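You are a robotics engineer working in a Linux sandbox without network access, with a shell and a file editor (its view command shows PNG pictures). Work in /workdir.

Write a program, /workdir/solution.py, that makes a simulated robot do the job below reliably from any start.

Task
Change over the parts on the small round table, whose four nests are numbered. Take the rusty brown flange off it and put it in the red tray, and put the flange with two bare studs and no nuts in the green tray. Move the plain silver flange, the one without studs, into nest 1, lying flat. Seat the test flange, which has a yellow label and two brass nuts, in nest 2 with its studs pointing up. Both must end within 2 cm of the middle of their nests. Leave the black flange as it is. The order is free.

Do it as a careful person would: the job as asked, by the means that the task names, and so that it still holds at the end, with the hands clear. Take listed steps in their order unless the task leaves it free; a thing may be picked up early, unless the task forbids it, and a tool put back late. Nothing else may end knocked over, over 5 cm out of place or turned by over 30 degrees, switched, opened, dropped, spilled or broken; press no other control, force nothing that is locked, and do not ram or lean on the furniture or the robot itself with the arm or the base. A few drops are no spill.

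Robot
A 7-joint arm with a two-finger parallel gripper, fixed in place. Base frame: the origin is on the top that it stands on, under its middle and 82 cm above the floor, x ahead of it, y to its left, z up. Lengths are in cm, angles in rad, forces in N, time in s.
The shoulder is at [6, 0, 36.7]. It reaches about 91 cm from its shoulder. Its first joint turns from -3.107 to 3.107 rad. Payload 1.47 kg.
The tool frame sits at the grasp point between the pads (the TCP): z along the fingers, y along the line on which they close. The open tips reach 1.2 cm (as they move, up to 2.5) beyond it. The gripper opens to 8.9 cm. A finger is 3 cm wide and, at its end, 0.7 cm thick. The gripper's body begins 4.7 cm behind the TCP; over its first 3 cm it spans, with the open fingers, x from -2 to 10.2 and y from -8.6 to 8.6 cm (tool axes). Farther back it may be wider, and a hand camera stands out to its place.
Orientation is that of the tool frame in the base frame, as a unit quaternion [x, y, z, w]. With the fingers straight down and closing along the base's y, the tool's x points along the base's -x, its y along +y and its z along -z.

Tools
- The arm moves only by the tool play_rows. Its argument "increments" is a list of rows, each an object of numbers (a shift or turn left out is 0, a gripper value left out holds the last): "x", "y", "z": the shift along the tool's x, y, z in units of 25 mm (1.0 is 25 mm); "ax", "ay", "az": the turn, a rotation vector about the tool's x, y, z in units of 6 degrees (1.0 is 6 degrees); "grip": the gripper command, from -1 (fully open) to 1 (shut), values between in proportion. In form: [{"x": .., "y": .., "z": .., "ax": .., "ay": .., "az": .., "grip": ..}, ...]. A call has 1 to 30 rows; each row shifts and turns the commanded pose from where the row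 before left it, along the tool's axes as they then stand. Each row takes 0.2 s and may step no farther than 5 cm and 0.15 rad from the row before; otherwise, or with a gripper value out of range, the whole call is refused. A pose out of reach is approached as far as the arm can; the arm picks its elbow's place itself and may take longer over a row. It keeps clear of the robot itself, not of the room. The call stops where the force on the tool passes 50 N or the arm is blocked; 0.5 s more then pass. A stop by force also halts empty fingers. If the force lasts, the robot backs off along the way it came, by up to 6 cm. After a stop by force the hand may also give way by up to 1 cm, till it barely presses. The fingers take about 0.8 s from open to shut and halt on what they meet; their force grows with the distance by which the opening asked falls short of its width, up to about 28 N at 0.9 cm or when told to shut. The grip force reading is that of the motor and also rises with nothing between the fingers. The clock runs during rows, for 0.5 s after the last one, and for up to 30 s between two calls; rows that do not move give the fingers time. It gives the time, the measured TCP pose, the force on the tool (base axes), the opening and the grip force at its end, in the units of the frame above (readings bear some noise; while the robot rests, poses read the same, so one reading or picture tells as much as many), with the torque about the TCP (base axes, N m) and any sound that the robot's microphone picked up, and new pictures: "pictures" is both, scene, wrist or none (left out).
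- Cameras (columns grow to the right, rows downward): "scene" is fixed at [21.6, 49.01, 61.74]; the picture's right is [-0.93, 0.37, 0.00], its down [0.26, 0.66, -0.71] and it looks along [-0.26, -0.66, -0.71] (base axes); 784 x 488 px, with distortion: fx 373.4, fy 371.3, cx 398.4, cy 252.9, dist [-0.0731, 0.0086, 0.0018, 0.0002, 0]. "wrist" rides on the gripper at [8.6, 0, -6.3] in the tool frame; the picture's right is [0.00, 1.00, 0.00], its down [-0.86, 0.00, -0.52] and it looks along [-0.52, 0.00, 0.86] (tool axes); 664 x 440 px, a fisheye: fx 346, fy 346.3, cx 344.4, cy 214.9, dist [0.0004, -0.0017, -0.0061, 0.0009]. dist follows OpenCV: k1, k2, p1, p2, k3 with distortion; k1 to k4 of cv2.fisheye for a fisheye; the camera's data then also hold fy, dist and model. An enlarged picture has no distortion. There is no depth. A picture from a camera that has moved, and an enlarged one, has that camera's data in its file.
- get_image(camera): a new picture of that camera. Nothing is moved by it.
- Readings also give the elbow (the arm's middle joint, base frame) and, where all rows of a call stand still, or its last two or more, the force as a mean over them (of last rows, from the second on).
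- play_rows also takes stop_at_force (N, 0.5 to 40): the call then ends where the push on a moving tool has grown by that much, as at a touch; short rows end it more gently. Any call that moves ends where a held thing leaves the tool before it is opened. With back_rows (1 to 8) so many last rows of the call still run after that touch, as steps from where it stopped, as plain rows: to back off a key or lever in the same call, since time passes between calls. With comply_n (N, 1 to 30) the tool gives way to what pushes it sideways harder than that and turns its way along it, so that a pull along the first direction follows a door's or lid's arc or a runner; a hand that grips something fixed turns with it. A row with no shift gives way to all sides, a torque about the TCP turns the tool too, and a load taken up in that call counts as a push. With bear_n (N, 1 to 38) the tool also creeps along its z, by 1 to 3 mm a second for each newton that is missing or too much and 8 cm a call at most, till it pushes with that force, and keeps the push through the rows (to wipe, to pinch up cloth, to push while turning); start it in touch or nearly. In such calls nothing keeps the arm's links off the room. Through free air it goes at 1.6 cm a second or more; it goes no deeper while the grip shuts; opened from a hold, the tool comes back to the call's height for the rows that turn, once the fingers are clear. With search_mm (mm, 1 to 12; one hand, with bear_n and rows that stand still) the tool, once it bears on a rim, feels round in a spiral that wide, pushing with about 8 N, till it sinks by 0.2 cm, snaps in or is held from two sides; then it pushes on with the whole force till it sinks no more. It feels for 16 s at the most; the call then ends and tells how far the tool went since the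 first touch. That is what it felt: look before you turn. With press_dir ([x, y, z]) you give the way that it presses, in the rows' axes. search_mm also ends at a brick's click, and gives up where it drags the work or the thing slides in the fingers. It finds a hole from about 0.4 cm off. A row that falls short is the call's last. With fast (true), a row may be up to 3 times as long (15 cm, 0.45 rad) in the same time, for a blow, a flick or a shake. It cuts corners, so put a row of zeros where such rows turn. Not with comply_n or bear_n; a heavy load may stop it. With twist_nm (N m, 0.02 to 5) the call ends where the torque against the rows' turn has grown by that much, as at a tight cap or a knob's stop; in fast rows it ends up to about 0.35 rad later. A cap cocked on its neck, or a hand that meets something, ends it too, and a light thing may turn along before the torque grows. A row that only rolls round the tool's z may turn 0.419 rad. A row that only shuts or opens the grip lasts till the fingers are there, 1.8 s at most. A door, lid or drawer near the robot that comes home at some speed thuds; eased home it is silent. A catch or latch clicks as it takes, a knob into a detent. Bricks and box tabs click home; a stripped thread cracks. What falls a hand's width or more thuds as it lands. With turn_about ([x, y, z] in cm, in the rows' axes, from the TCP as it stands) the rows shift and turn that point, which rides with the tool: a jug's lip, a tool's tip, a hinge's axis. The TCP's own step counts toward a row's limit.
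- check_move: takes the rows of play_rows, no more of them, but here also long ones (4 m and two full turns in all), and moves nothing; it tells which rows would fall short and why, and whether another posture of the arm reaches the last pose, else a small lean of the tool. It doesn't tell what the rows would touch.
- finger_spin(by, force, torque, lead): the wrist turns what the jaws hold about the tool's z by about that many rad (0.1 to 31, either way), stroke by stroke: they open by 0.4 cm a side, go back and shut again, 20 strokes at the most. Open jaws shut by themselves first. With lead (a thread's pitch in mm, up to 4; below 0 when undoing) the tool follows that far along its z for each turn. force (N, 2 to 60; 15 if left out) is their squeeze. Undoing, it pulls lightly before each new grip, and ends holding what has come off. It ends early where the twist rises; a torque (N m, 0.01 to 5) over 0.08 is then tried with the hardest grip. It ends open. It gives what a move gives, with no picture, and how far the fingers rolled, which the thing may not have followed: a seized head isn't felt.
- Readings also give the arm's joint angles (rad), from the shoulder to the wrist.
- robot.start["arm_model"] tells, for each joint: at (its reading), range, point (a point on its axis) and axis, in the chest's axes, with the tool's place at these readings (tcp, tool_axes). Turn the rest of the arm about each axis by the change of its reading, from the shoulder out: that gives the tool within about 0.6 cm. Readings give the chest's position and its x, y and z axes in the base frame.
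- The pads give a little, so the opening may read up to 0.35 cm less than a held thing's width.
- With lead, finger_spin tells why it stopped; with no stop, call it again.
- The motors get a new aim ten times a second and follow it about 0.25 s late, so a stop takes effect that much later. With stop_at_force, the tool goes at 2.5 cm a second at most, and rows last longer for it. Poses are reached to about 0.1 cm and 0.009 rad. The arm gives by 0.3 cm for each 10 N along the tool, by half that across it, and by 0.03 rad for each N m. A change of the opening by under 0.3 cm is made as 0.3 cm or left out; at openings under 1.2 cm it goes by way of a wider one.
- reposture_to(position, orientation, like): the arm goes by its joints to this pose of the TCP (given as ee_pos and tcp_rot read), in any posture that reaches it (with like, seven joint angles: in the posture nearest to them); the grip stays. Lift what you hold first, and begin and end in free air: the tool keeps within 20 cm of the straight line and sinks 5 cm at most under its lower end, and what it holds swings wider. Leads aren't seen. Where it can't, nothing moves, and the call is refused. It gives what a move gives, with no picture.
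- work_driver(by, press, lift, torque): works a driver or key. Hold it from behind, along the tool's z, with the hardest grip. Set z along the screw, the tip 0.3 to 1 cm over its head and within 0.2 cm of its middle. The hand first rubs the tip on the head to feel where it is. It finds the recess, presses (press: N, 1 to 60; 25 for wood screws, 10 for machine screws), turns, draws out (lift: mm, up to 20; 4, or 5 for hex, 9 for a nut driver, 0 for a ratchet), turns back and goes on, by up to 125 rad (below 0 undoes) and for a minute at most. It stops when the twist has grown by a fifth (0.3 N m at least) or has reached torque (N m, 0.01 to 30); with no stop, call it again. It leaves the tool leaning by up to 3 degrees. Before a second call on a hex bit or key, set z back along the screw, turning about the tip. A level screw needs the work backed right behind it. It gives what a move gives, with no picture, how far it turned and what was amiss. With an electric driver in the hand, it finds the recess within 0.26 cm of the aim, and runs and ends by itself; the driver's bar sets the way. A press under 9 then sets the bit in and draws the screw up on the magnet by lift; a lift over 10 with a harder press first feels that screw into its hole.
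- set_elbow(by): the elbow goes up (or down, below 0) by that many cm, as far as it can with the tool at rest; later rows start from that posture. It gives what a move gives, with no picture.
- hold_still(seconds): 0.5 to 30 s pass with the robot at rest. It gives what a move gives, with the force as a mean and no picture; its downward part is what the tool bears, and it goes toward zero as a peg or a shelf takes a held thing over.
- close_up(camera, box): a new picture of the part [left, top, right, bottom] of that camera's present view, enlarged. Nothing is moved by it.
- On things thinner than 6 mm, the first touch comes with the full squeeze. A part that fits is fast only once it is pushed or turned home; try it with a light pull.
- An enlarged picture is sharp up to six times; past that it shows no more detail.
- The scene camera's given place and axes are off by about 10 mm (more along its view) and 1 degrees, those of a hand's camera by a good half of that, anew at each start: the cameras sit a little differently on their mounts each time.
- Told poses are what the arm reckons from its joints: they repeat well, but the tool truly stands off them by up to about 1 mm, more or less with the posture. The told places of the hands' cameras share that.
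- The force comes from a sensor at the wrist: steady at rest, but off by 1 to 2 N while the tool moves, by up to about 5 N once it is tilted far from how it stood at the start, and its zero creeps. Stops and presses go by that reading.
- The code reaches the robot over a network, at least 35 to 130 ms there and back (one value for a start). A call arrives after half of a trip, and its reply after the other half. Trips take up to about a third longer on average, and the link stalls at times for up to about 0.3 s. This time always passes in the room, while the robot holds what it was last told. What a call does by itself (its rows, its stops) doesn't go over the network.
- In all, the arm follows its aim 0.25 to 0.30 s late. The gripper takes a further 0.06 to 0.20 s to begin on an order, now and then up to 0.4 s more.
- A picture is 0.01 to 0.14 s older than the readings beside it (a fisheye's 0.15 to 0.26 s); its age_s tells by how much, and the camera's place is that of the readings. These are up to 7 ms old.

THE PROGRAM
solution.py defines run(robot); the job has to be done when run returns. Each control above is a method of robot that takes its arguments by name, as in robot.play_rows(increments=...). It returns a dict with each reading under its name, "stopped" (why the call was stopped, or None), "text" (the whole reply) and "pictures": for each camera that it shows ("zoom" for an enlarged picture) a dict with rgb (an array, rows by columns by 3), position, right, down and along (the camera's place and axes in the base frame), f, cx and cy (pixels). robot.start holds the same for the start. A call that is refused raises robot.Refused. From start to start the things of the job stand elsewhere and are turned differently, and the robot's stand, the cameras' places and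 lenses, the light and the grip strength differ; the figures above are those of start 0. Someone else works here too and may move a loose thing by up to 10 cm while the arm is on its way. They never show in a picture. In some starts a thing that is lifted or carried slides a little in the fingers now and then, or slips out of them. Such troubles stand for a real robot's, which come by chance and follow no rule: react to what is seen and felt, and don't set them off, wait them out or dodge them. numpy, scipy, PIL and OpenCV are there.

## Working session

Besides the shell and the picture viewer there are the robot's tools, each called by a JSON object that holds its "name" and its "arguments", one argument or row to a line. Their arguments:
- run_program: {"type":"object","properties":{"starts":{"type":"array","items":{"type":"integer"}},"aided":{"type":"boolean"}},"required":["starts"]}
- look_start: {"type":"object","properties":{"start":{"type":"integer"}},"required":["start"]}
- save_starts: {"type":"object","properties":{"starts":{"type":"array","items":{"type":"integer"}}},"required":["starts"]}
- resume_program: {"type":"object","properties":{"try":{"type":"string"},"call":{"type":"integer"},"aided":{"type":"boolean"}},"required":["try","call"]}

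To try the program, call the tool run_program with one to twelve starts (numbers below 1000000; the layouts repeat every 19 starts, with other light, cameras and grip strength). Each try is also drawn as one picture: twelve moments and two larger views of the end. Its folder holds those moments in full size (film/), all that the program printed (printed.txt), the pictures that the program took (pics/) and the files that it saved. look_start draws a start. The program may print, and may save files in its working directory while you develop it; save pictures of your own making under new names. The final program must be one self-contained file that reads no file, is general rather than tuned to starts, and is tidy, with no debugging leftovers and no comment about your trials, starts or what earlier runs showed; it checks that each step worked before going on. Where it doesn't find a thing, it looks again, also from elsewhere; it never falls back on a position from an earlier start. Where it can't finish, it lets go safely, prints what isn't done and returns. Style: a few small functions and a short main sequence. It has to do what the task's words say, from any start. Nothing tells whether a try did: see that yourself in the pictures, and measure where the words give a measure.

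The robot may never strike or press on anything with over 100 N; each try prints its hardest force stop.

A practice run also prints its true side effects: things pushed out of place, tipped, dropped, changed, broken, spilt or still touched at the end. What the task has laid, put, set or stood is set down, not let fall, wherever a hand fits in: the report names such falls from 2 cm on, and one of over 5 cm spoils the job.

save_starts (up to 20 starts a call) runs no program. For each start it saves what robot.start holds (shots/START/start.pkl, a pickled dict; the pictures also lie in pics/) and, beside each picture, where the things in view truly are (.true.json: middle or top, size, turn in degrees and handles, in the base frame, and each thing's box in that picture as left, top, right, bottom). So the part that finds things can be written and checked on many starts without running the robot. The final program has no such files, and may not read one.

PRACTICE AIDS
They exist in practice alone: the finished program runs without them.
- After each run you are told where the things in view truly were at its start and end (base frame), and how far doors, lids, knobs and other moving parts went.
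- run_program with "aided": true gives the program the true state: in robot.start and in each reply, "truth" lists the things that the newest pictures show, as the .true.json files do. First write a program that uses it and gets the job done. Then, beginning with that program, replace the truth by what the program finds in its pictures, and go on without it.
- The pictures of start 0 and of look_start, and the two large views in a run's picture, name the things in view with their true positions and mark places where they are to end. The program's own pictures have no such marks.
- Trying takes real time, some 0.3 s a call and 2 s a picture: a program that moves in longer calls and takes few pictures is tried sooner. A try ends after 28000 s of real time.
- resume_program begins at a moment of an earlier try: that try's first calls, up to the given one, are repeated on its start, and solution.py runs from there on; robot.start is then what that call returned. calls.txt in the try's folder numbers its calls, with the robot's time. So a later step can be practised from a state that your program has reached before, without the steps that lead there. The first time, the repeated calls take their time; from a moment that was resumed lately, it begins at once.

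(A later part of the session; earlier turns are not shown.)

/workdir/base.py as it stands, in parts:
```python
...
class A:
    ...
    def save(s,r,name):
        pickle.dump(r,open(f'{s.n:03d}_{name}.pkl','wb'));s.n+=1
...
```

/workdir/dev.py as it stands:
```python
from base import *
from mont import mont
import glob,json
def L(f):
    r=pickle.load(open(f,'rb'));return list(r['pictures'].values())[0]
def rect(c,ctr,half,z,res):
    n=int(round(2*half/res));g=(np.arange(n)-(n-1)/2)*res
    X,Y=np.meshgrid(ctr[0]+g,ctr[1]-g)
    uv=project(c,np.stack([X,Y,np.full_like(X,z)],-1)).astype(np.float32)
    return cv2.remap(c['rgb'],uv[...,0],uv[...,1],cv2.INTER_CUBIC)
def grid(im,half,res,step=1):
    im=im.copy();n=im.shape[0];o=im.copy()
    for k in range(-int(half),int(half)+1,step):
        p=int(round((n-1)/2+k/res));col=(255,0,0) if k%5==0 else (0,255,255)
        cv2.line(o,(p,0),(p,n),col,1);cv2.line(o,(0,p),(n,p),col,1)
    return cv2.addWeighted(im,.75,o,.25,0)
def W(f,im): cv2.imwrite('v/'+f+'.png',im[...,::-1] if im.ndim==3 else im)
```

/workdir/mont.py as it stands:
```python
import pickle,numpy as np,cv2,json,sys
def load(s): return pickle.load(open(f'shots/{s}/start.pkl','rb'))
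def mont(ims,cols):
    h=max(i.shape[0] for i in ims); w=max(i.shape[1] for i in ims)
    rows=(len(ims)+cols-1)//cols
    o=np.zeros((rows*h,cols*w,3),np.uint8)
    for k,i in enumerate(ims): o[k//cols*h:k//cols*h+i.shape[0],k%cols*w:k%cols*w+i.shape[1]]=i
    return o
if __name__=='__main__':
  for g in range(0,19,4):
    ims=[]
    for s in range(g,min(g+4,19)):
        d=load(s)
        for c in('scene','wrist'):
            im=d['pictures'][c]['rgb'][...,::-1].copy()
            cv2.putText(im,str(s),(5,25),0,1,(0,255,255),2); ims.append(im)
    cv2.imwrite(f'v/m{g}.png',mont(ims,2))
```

View /workdir/v/a.png

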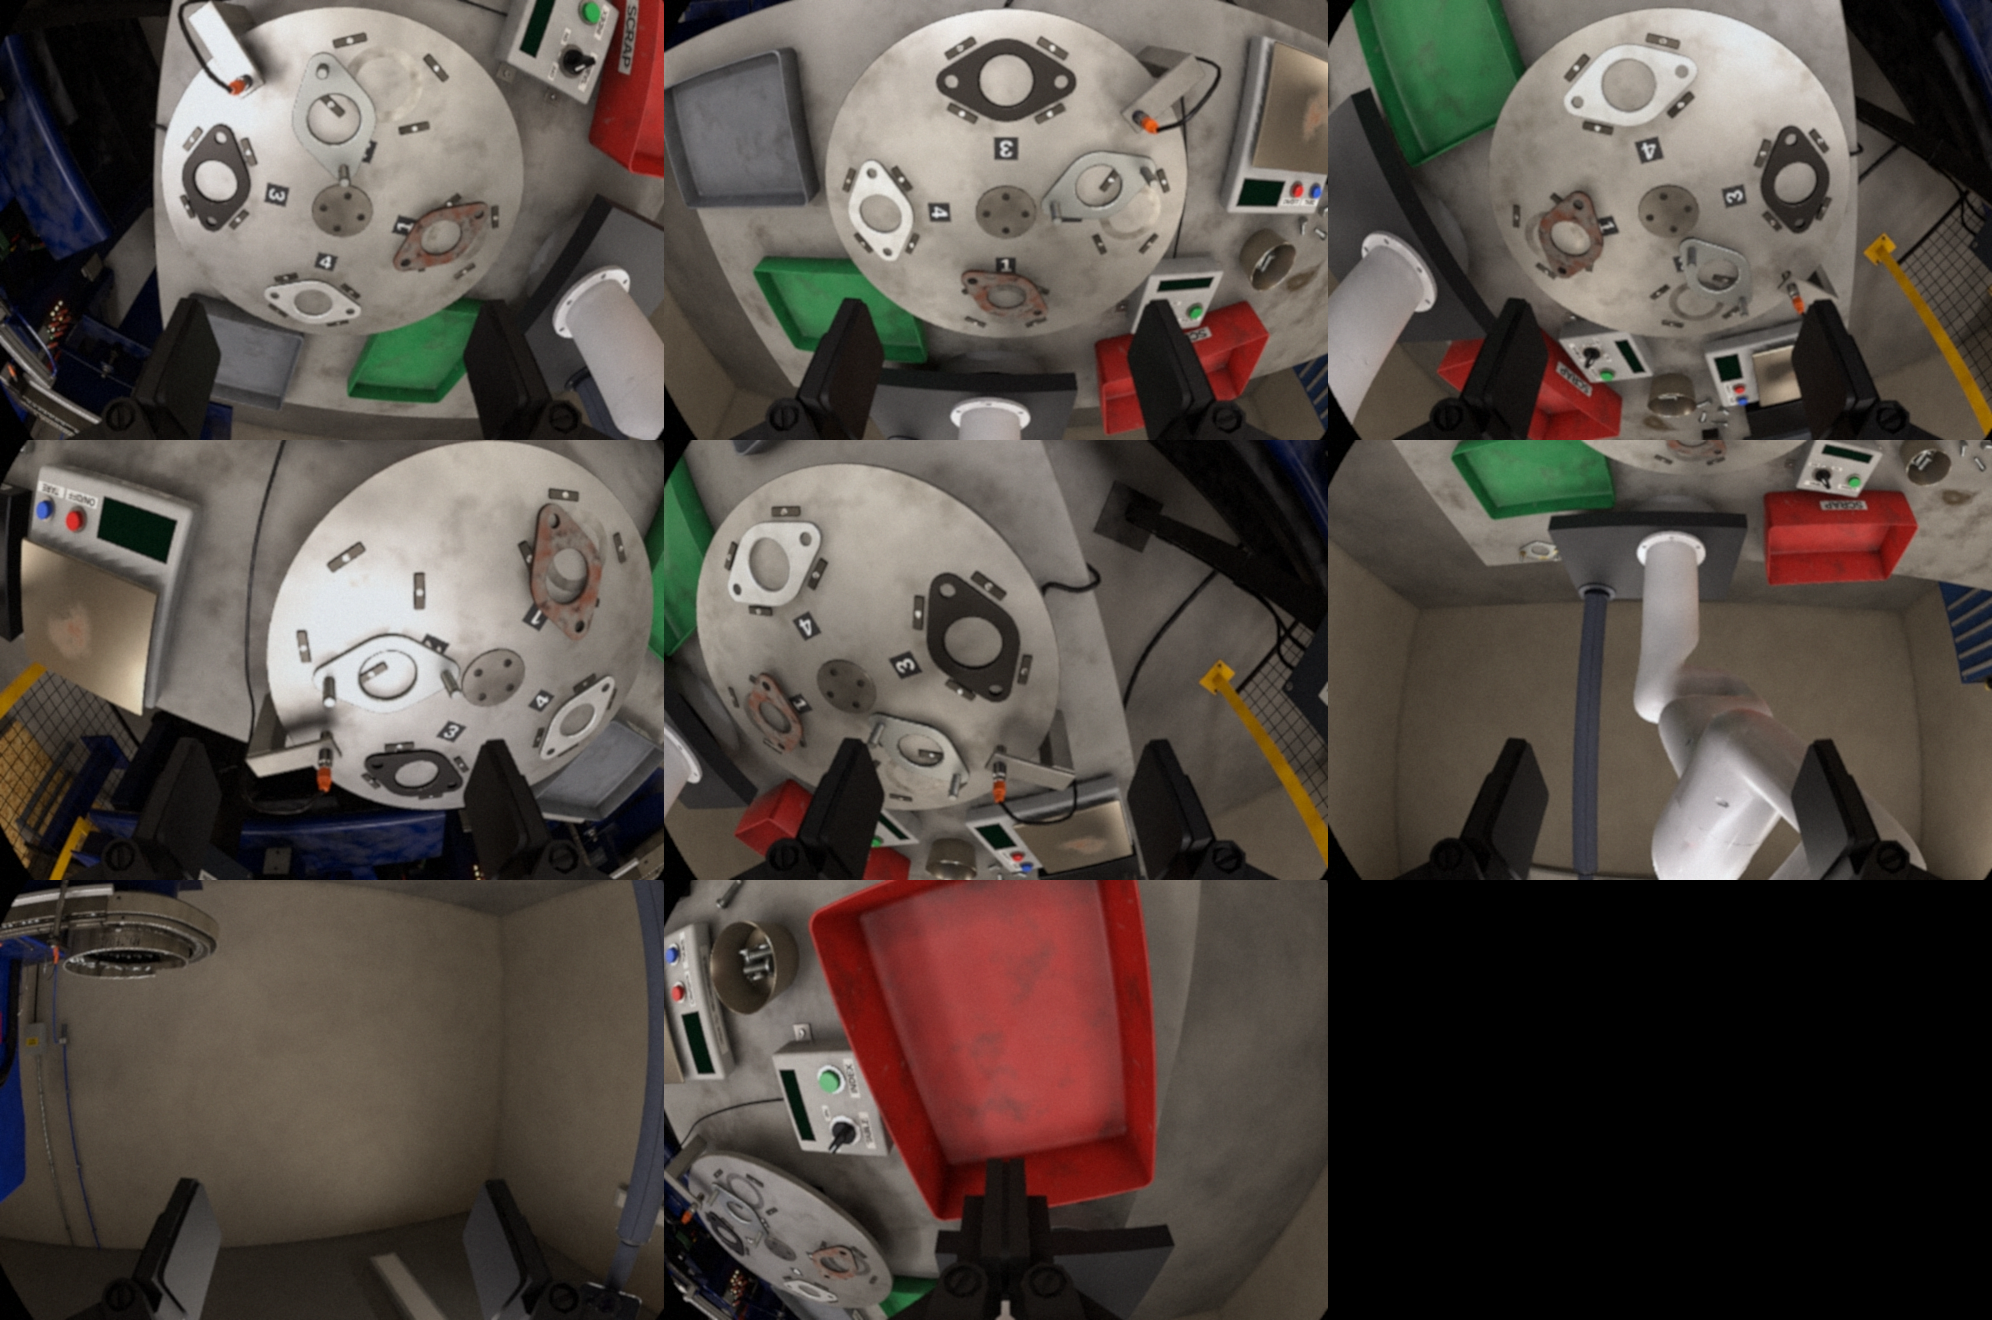

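View /workdir/runs/004_start0/film.png

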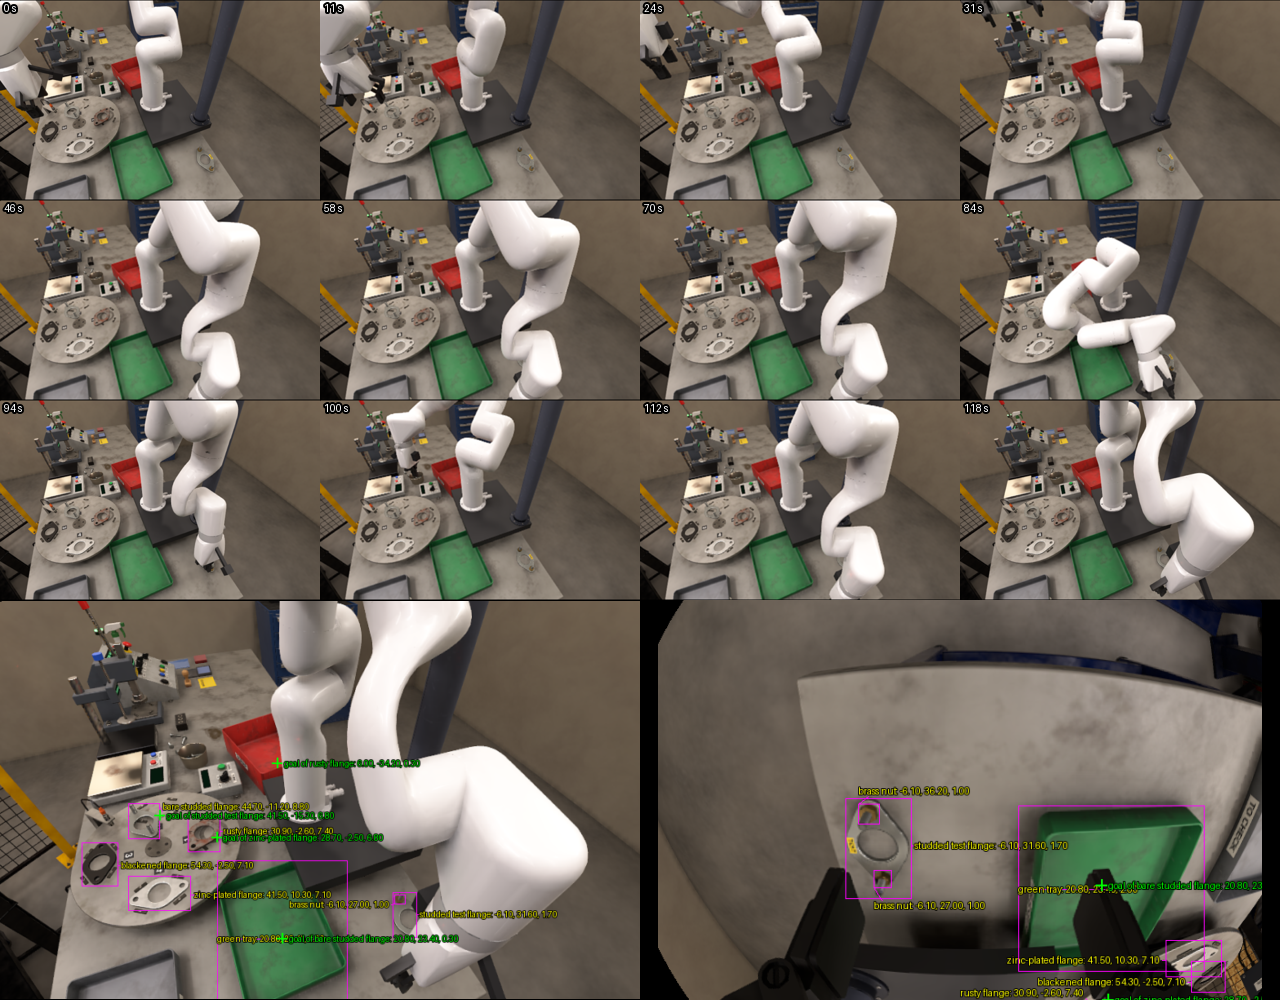

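```bash
cd /workdir; cat > vis.py <<'E'
import cv2
import numpy as np
from scipy.optimize import least_squares
from scipy.spatial.transform import Rotation

TABLE_Z, TABLE_RADIUS, NEST_RADIUS, TAG_RADIUS = 6.8, 19.0, 12.8, 6.6
BLOCK_AT, BLOCK_SIZE, BLOCK_HEIGHT = (3.8, 2.85), (2.8, 0.7), 0.4
THICK, BODY_R, BORE_R, END_R, STUD_X, STUD_TOP = 0.6, 3.55, 2.28, 1.3, 4.6, 3.4
FLANK = np.arcsin((BODY_R - END_R) / STUD_X)


def frame(position=(0, 0, 0), rotvec=(0, 0, 0)):
    pose = np.eye(4)
    pose[:3, :3], pose[:3, 3] = Rotation.from_rotvec(rotvec).as_matrix(), position
    return pose

def flat(x, y, z, yaw):
    return frame((x, y, z), (0, 0, yaw))

def apply(pose, points):
    return np.asarray(points) @ np.swapaxes(pose[..., :3, :3], -1, -2) + pose[..., None, :3, 3]

class View:
    def __init__(self, picture, mount=np.eye(4)):
        self.data, self.rgb = picture, picture["rgb"]
        self.told = np.eye(4)
        self.told[:3] = np.transpose([picture[k] for k in ("right", "down", "along", "position")])
        self.pose = self.told @ mount

    def project(self, points, pose=None):
        pose, c = self.pose if pose is None else pose, self.data
        x, y, z = np.moveaxis((points - pose[:3, 3]) @ pose[:3, :3], -1, 0)
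        r = np.hypot(x, y) + 1e-9
        angle, k = np.arctan2(r, z), c.get("dist", np.zeros(5))
        if c.get("model") == "fisheye":
            scale = angle * np.polyval([*k[3::-1], 1], np.minimum(angle, 1.2) ** 2) / r
            a, b = x * scale, y * scale
        else:
            scale = np.tan(np.minimum(angle, 1.1)) / r
            a, b = x * scale, y * scale
            r2 = a * a + b * b
            gain = np.polyval([k[4], k[1], k[0], 1], r2)
            a, b = (a * gain + 2 * k[2] * a * b + k[3] * (r2 + 2 * a * a),
                    b * gain + 2 * k[3] * a * b + k[2] * (r2 + 2 * b * b))
        return np.stack([c["cx"] + c["f"] * a, c["cy"] + c.get("fy", c["f"]) * b], -1)

    def sample(self, image, points):
        pixels = self.project(points).astype(np.float32)
        return cv2.remap(image, pixels, None, cv2.INTER_LINEAR)

    def plan(self, image, pose, half, step):
        return self.sample(image, apply(pose, grid(half, step)))

def grid(half, step):
    ticks = np.arange(-round(half / step), round(half / step) + 1) * step
    x, y = np.meshgrid(ticks, ticks)
    return np.stack([x, y, 0 * x], -1)
E
python3 - <<'E'
from dev import *
import vis
from vis import View,flat,frame,apply,grid as G
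from scipy.optimize import least_squares
fs=[f for f in sorted(glob.glob('runs/004_start0/*.pkl')) if 'cal' in f or 'br' in f]+[f for f in sorted(glob.glob('runs/003_start0/*.pkl')) if 'wrist' in f and 'test' not in f]
V=[View(L(f)) for f in fs]
step=.05
def box(size,half):
    g=G(half,step);return np.clip((size[0]/2-abs(g[...,0]))/step+.5,0,1)*np.clip((size[1]/2-abs(g[...,1]))/step+.5,0,1)
def marks(q):
    M=[]
    for k in range(4):
        n=flat(0,0,0,k*np.pi/2)
        M.append((n@flat(q[0],0,q[6],0),1))
        for sx in(-1,1):
            for sy in(-1,1):
                M.append((n@flat(q[1],0,0,np.pi/2)@flat(sx*q[2],sy*q[3],q[4],-sx*sy*vis.FLANK),0))
        M.append((n@flat(q[5],0,q[7],0),2))
    return M
g=G(.7,step);hole=np.clip((.4-np.hypot(g[...,0],g[...,1]))/step+.5,0,1)
g=G(1.8,step);blk=box((2.8,.7),1.8)*np.clip((np.hypot(g[...,0],g[...,1])-.27)/step+.5,0,1)
g=G(1.5,step);tag=box((2.2,2.2),1.5)
T=[(-blk[22:-22]).astype('f4'),(-tag).astype('f4'),(-hole).astype('f4')]
q=np.array([6.6,12.8,3.8,2.85,.2,1.9,0,0.2]);x=np.r_[np.zeros(6),41.5,-2.5,0,6.8]
for it in range(3):
    tab=flat(x[6],x[7],x[9],x[8]);obs=[]
    for v in V:
        v.pose=v.told@frame(x[:3],x[3:6]);gray=cv2.cvtColor(v.rgb,cv2.COLOR_RGB2GRAY).astype('f4')
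        for i,(m,k) in enumerate(marks(q)):
            t=T[k];half=max(t.shape)//2*step+(1.2 if it==0 else .4)
            im=v.plan(gray,tab@m,half,step)
            if im.min()<=0: continue
            if k==1: im=cv2.morphologyEx(im,cv2.MORPH_OPEN,np.ones((13,13)))
            s=cv2.matchTemplate(im,t,cv2.TM_CCOEFF_NORMED);_,b,_,loc=cv2.minMaxLoc(s)
            if b<.75: continue
            w=np.clip(s-b+.03,0,None);yy,xx=np.indices(s.shape)
            d=(np.array([(w*xx).sum(),(w*yy).sum()])/w.sum()-(np.array(s.shape[::-1])-1)/2)*step
            obs.append((v,i,v.project(apply(tab@m,[[*d,0]]))[0],b,k))
    def res(p):
        x=p[:10];qq=p[10:];M=marks(np.r_[qq[:6],0,qq[6]]);tab=flat(x[6],x[7],x[9],x[8])
        return np.concatenate([(v.project((tab@M[i][0])[:3,3],v.told@frame(x[:3],x[3:6]))-uv)*346/v.data['f'] for v,i,uv,b,k in obs])
    r=least_squares(res,np.r_[x,q[:6],q[7]],loss='cauchy',f_scale=.7);x=r.x[:10];q=np.r_[r.x[10:16],0,r.x[16]]
    print(len(obs),x.round(3),np.degrees(x[3:6]).round(2),q.round(3),np.median(abs(r.fun)),np.percentile(abs(r.fun),90))
np.save('mount0.npy',x[:6])
e=r.fun.reshape(-1,2)
for v,f in zip(V,fs):
    m=np.array([o[0] is v for o in obs])
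    if m.any(): print(f,m.sum(),e[m].mean(0).round(2),e[m].std(0).round(2))
E
```

```text
254 [-5.6000e-02 -4.0580e+00  5.9540e+00  1.1000e-02  1.0000e-02 -7.0000e-03
  4.1511e+01 -2.4590e+00  3.0000e-03 -4.0800e-01] [ 0.63  0.56 -0.41] [ 6.62  12.819  3.776  2.845  0.145  1.897  0.     0.3  ] 0.3550497687465399 1.2179040710554294
270 [-5.8000e-02 -4.3340e+00  6.3880e+00  1.1000e-02  1.0000e-02 -7.0000e-03
  4.1511e+01 -2.4590e+00  3.0000e-03 -9.2300e-01] [ 0.61  0.56 -0.41] [ 6.622 12.82   3.777  2.847  0.143  1.896  0.     0.303] 0.35291357811280477 1.23101550300554
270 [-5.800e-02 -4.337e+00  6.393e+00  1.100e-02  1.000e-02 -7.000e-03
  4.151e+01 -2.459e+00  3.000e-03 -9.280e-01] [ 0.61  0.56 -0.41] [ 6.622 12.82   3.777  2.847  0.143  1.896  0.     0.302] 0.3571751596590502 1.245246662373225
runs/004_start0/000_wristcal.pkl 17 [0.32 0.04] [0.27 0.33]
runs/004_start0/001_wristcal.pkl 18 [0.13 1.04] [0.24 0.25]
runs/004_start0/002_wristcal.pkl 15 [-0.13  0.12] [0.3  0.18]
runs/004_start0/003_wristbr.pkl 16 [-0.46  0.24] [0.65 0.78]
runs/004_start0/004_wristbr.pkl 14 [-0.34 -0.31] [0.38 0.48]
runs/003_start0/001_wrist.pkl 19 [0.52 2.55] [0.2  0.36]
runs/003_start0/002_wristn1.pkl 15 [-0.04 -0.99] [0.72 0.35]
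runs/003_start0/003_wristn1.pkl 12 [-0.02 -0.16] [0.37 0.3 ]
runs/003_start0/004_zwristn1.pkl 3 [-0.92  0.22] [0.11 0.24]
runs/003_start0/005_wristn2.pkl 15 [0.16 2.29] [0.21 0.35]
runs/003_start0/006_wristn2.pkl 14 [0.68 0.28] [0.42 0.32]
runs/003_start0/007_zwristn2.pkl 4 [-0.38 -0.46] [0.19 0.09]
runs/003_start0/008_wristn3.pkl 9 [-0.34 -0.05] [0.25 0.19]
runs/003_start0/009_wristn3.pkl 11 [-0.53  0.32] [0.28 0.29]
runs/003_start0/010_zwristn3.pkl 8 [-1.06 -0.08] [0.17 0.28]
runs/003_start0/011_wristn4.pkl 16 [-0.35 -0.75] [0.32 0.18]
runs/003_start0/012_wristn4.pkl 15 [ 0.24 -0.26] [0.24 0.35]
runs/003_start0/013_zwristn4.pkl 6 [-0.71 -0.29] [0.14 0.12]
runs/003_start0/014_wristhub.pkl 18 [ 0.   -0.27] [0.18 0.41]
runs/003_start0/015_wristhub.pkl 17 [0.37 0.14] [0.2  0.38]
runs/003_start0/016_zwristhub.pkl 8 [-0.23 -0.34] [0.07 0.24]
```

```bash
cd /workdir; cat > tri.py <<'E'
from dev import *
import vis
from vis import View,flat,frame,apply
from scipy.optimize import least_squares
x=np.load('mount0.npy');M=frame(x[:3],x[3:]);
# camera z fixed so that the table is at 6.8
dz=6.8+0.928;M[:3,3]-=dz*np.array([0,-0.515,0.857])
print(M[:3,3])
fs=sorted(glob.glob('runs/004_start0/*.pkl'))
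V=[View(L(f),M if 'wrist' in f else np.eye(4)) for f in fs]
def tri(o):
    r=least_squares(lambda p:np.concatenate([V[i].project(p)-uv for i,uv in o]),[30,0,8.]);return r.x.round(1),abs(r.fun).max().round(1)
E
python3 - <<'E'
from tri import *
print(tri([(0,(237,88)),(1,(487,128)),(2,(471,305)),(3,(324,347)),(4,(335,357))]))
def crop(i,x,y,w=90): 
    im=V[i].rgb[max(0,y-w):y+w,max(0,x-w):x+w];im=cv2.resize(im,None,fx=3,fy=3,interpolation=cv2.INTER_CUBIC)
    x0,y0=max(0,x-w),max(0,y-w)
    for u in range((x0+19)//20*20,x+w,20): cv2.putText(im,str(u),((u-x0)*3-12,10),0,.4,(255,255,0));cv2.line(im,((u-x0)*3+1,12),((u-x0)*3+1,20),(255,255,0))
    for u in range((y0+19)//20*20,y+w,20): cv2.putText(im,str(u),(0,(u-y0)*3+4),0,.4,(255,255,0));cv2.line(im,(26,(u-y0)*3+1),(34,(u-y0)*3+1),(255,255,0))
    return im
W('a',mont([crop(0,220,60),crop(1,510,90),crop(3,310,330),crop(4,370,330),crop(5,300,100),crop(5,500,100)],3))
E
```

```text
[-0.0579446  -0.35696983 -0.22966465]
(array([ 52.3, -13.2,  13. ]), np.float64(3.5))
```

View /workdir/v/a.png

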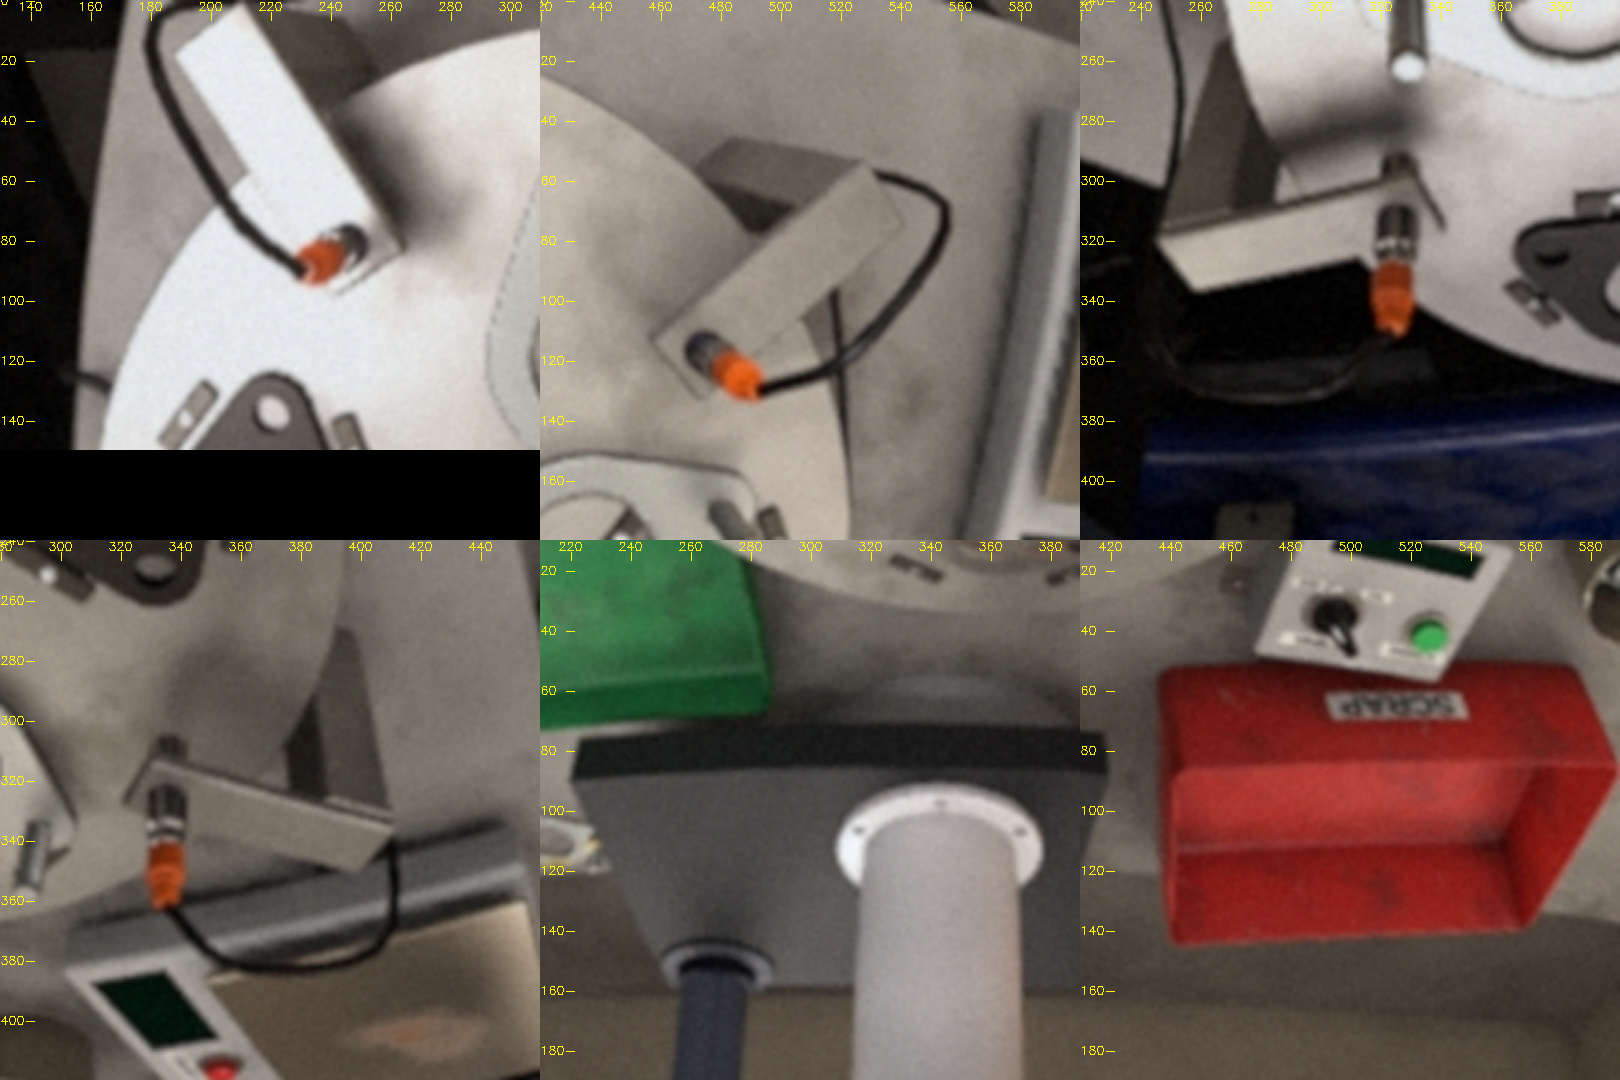

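```bash
cd /workdir; python3 - <<'E'
from tri import *
print('plug',tri([(0,(232,89)),(1,(492,129)),(3,(324,350)),(4,(335,362))]))
print('inner a',tri([(0,(264,83)),(1,(457,113)),(3,(330,298)),(4,(321,328))]))
print('inner b',tri([(0,(242,98)),(1,(473,133)),(3,(342,317)),(4,(331,313))]))
print('inner a',tri([(0,(264,83)),(1,(473,133)),(3,(330,298)),(4,(321,328))]))
print('inner b',tri([(0,(242,98)),(1,(457,113)),(3,(342,317)),(4,(331,313))]))
print('outer a',tri([(0,(211,2)),(1,(540,74)),(3,(246,320)),(4,(399,350))]))
print('outer b',tri([(0,(189,19)),(1,(528,55)),(3,(258,337)),(4,(411,336))]))
print('cable',tri([(3,(285,373)),(4,(375,383))]))
def ground(v,uv,z):
    r=least_squares(lambda p:v.project(np.r_[p,z])-uv,[10,0.]);return r.x.round(1)
for uv in [(221,89),(409,87),(269,150),(344,113)]: print(uv,[ground(V[5],uv,z) for z in(10,)])
from mont import load
for s,pts in ((0,[(375,348),(517,300),(437,196),(322,222),(490,290),(375,256)]),(2,[(261,203),(377,258),(464,152)]),(14,[(606,186),(627,318)]),(18,[(521,380)])):
    v=View(load(s)['pictures']['scene']);print(s,[ground(v,uv,10) for uv in pts])
for z in (7,8,9,10): print(z,[ground(V[13],uv,z) for uv in [(146,32),(275,338),(490,303)]])
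for z in (7,8,9,10): print(z,[ground(V[5],uv,z) for uv in [(440,144),(561,139),(589,85),(442,86)]])
E
```

```text
[-0.0579446  -0.35696983 -0.22966465]
plug (array([ 52.4, -13.3,  13.6]), np.float64(1.7))
inner a (array([ 51.5, -13. ,   8.7]), np.float64(11.1))
inner b (array([ 52. , -12.2,  10.2]), np.float64(10.4))
inner a (array([ 50.9, -13.4,   9.4]), np.float64(0.5))
inner b (array([ 52.5, -11.7,   9.5]), np.float64(1.1))
outer a (array([ 56.7, -19. ,   9.6]), np.float64(1.1))
outer b (array([ 58.2, -17.4,   9.7]), np.float64(1.1))
cable (array([ 54.9, -15.4,  15. ]), np.float64(1.0))
(221, 89) [array([13.7, 21.1])]
(409, 87) [array([ 13.9, -11.2])]
(269, 150) [array([-10. ,  16.7])]
(344, 113) [array([ 5.2, -0.4])]
0 [array([13.7, 19.1]), array([-12.6,  19.4]), array([-12.9, -13.5]), array([ 14.2, -14.1]), array([-9.4, 15.6]), array([ 7. , -0.1])]
2 [array([-14. , -13.8]), array([ 12.6, -12.8]), array([13.3, 20.1])]
14 [array([ 14. , -11.4]), array([14. , 23.3])]
18 [array([15. , 24.2])]
7 [array([ 21.1, -46.5]), array([ 13.5, -15.3]), array([ -9.4, -20.6])]
8 [array([ 20.5, -46.4]), array([ 13.2, -16.5]), array([ -8.8, -21.6])]
9 [array([ 19.8, -46.3]), array([ 12.9, -17.7]), array([ -8.1, -22.6])]
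10 [array([ 19.2, -46.3]), array([ 12.6, -18.9]), array([ -7.5, -23.6])]
7 [array([-11. , -23.7]), array([ -3.5, -54.5]), array([ 18.3, -47.9]), array([ 11.2, -18.2])]
8 [array([ -9.2, -23.1]), array([ -1.9, -53.1]), array([ 19.3, -46.7]), array([ 12.4, -17.7])]
9 [array([ -7.4, -22.5]), array([ -0.3, -51.7]), array([ 20.4, -45.5]), array([ 13.6, -17.3])]
10 [array([ -5.7, -21.9]), array([  1.3, -50.4]), array([ 21.4, -44.3]), array([ 14.9, -16.8])]
```

```bash
cd /workdir; python3 - <<'E'
from dev import *
from vis import View,flat
from mont import load
ims=[]
for s in [0,1,2,3,4,5,6,7,8,9,10,11,12,14,17,18,20,21,22,23]:
    v=View(load(s)['pictures']['scene'])
    im=v.plan(v.rgb,flat(0,0,10,0),32,.2)
    im=(255*(im/255.)**.6).astype('u1')
    for k in range(-30,31,10):
        p=160+k*5;cv2.line(im,(p,0),(p,320),(0,255,255),1);cv2.line(im,(0,p),(320,p),(0,255,255),1)
    cv2.putText(im,str(s),(5,25),0,1,(255,255,0),2);ims.append(im)
W('a',mont(ims,5))
E
```

```text
(no output)
```

View /workdir/v/a.png

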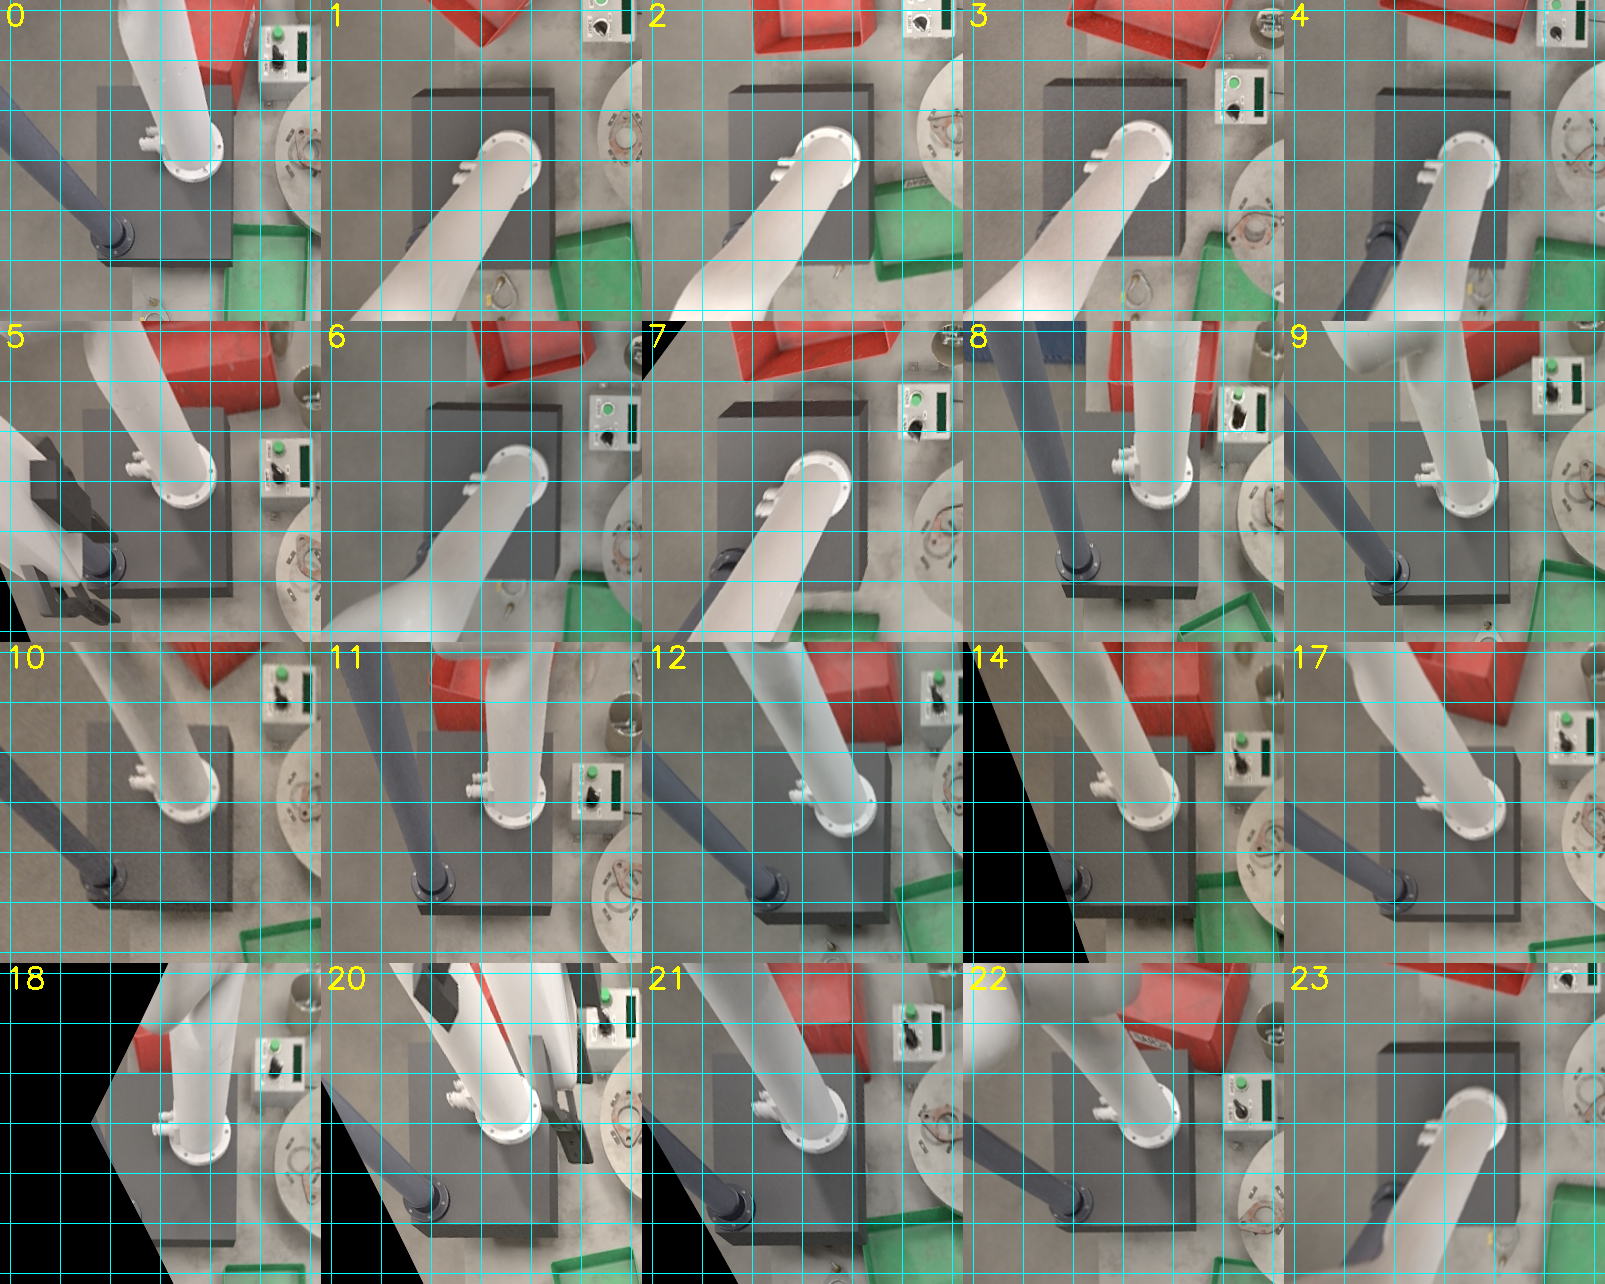

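```bash
cd /workdir; python3 - <<'E'
from dev import *
from vis import View,flat,frame,apply
import itertools
ims=[]
for f,p,q in (('runs/003_start0/018_zscenegrip.pkl',[34.99,20.04,24.99],[.98,.198,-.002,.001]),('runs/004_start0/012_zscene.pkl',[-2.79,35.76,6.77],[0.7, 0.699, 0.104, -0.104]),('runs/003_start0/021_scene.pkl',[-6.05, 38.04, 20.06],[0.623, 0.783, 0.004, 0.0])):
    v=View(L(f));im=v.rgb.copy();T=frame(p,Rot.from_quat(q).as_rotvec())
    ims.append(im.copy())
    for lo,hi in [((-1.5,4.44,-2),(1.5,5.2,1.24)),((-1.5,-5.2,-2),(1.5,-4.44,1.24)),((-2,-8.6,-7.7),(2,8.6,-4.7)),((0,-2,-7.7),(10.2,2,-4.7))]:
        C=np.array(list(itertools.product(*zip(lo,hi))));uv=v.project(apply(T,C)).round().astype(int)
        for i,j in itertools.combinations(range(8),2):
            if (C[i]!=C[j]).sum()==1: cv2.line(im,tuple(uv[i]),tuple(uv[j]),(0,255,0),1)
    ims.append(im)
W('a',mont(ims,2))
E
```

```text
(no output)
```

View /workdir/v/a.png

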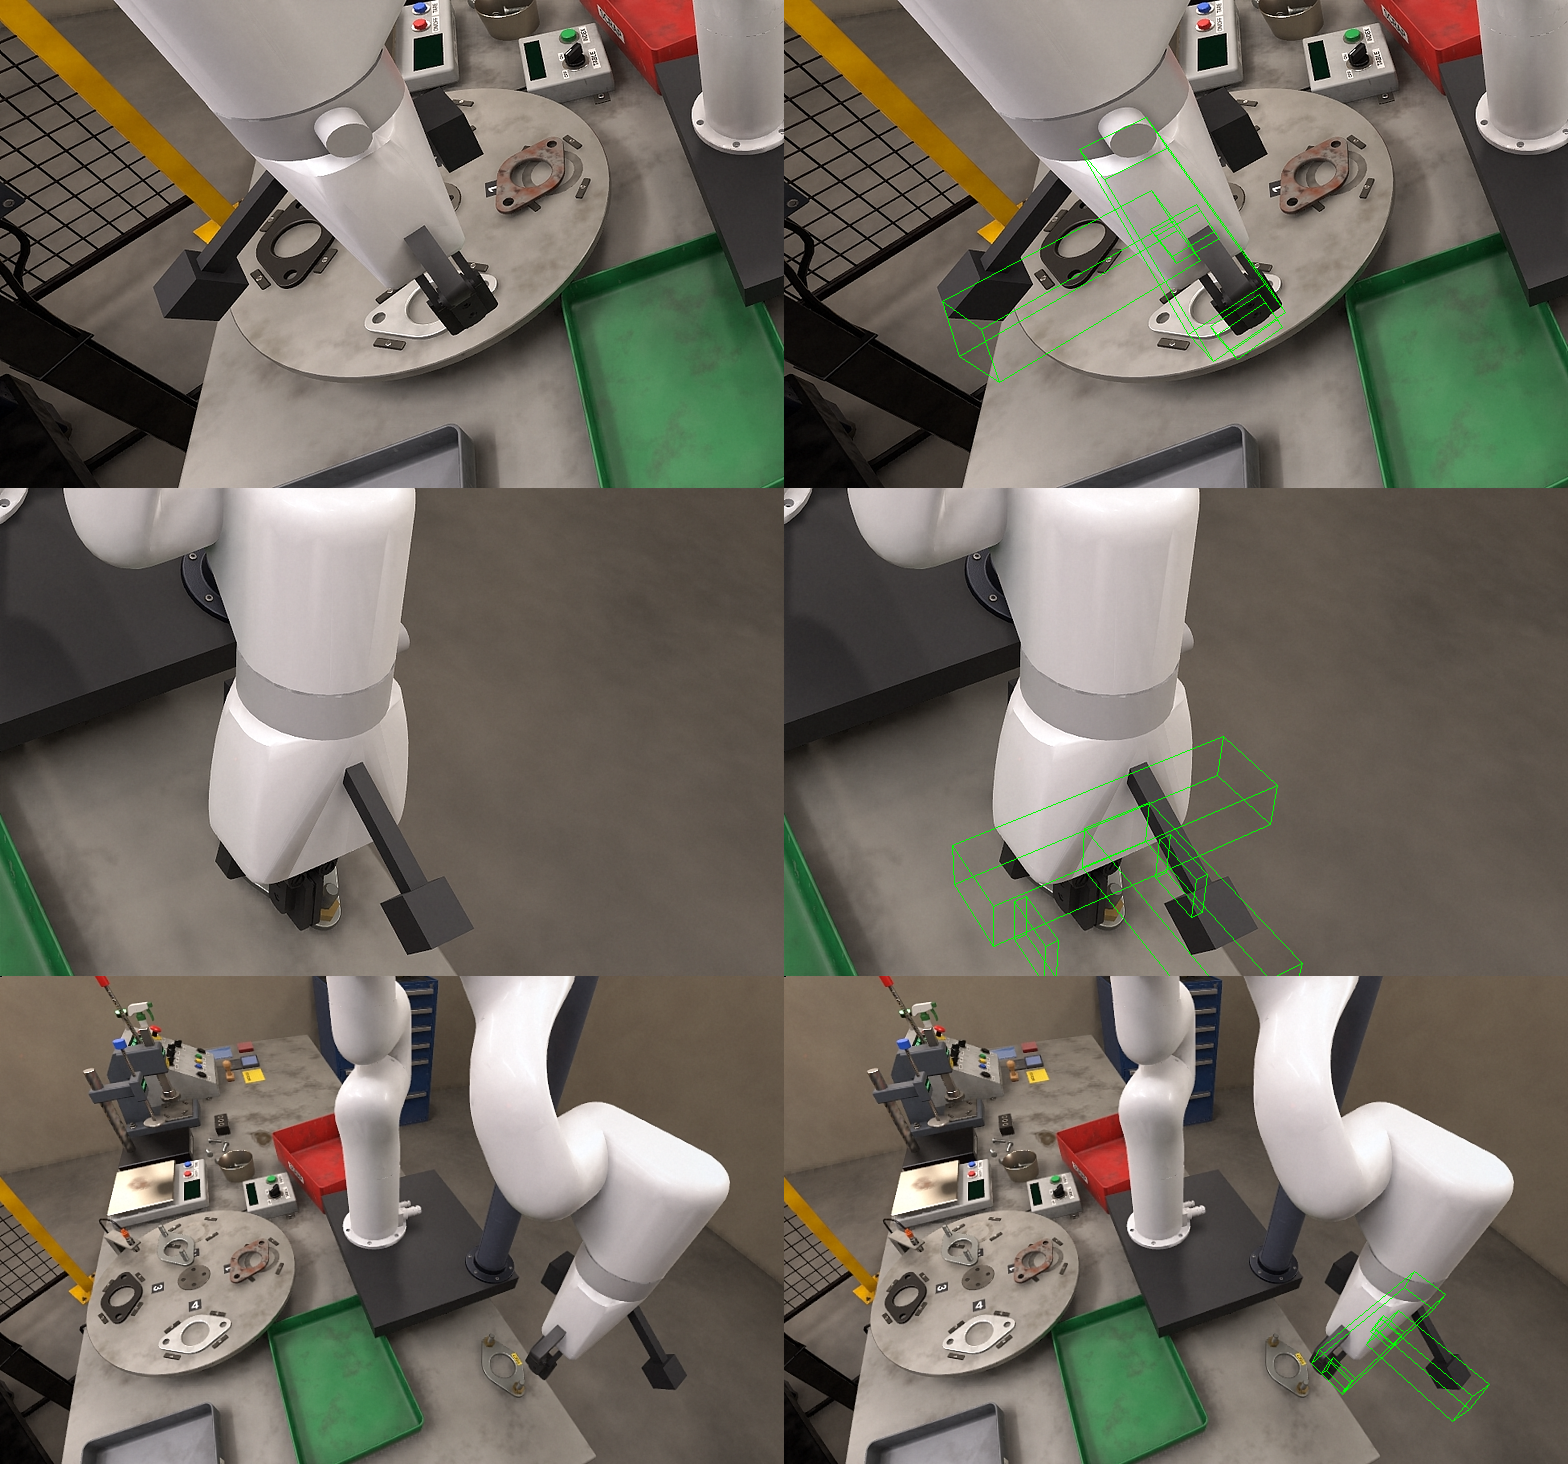

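```bash
cd /workdir; python3 - <<'E'
from dev import *
from vis import View,flat,frame,apply
from mont import load
from scipy.optimize import least_squares
O=[]
for f,p,q,uv,uvc in (('runs/003_start0/018_zscenegrip.pkl',[34.99,20.04,24.99],[.98,.198,-.002,.001],(452,127),(203,286)),('runs/003_start0/021_scene.pkl',[-6.05, 38.04, 20.06],[0.623, 0.783, 0.004, 0.0],(563,297),(663,395))):
    O.append((View(L(f)),frame(p,Rot.from_quat(q).as_rotvec()),uv,uvc))
for k in (2,3):
    r=least_squares(lambda p:np.concatenate([o[0].project(apply(o[1],[p]))[0]-o[k] for o in O]),[0,0,-8.]);print(r.x,r.fun)
ims=[]
for s in (2,7,15,16,18,17,21,22,34,35,36,37):
    d=load(s);v=View(d['pictures']['scene']);T=frame(d['ee_pos'],Rot.from_quat(d['tcp_rot']).as_rotvec())
    c=T[:3,3]+[0,0,8];dirv=v.pose[:3,3]-c
    # side view through the tool's xz plane
    P=T@frame((0,0,-8),(np.pi/2,0,0))
    im=v.plan(v.rgb,P,20,.1)[::1]
    for k in range(-20,21,5):
        p=200+k*10;cv2.line(im,(p,0),(p,400),(0,255,255),1);cv2.line(im,(0,p),(400,p),(0,255,255),1)
    cv2.putText(im,str(s),(5,25),0,1,(255,255,0),2);ims.append(im)
W('a',mont(ims,4))
E
```

```text
[ -5.51435005   0.65212135 -10.09820722] [ 0.95037144 -1.03398915  1.72523116  1.93982965]
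[ 7.89338646  0.57474633 -8.44837042] [ 5.00893867 -3.28388083 10.64843739  6.27432329]
```

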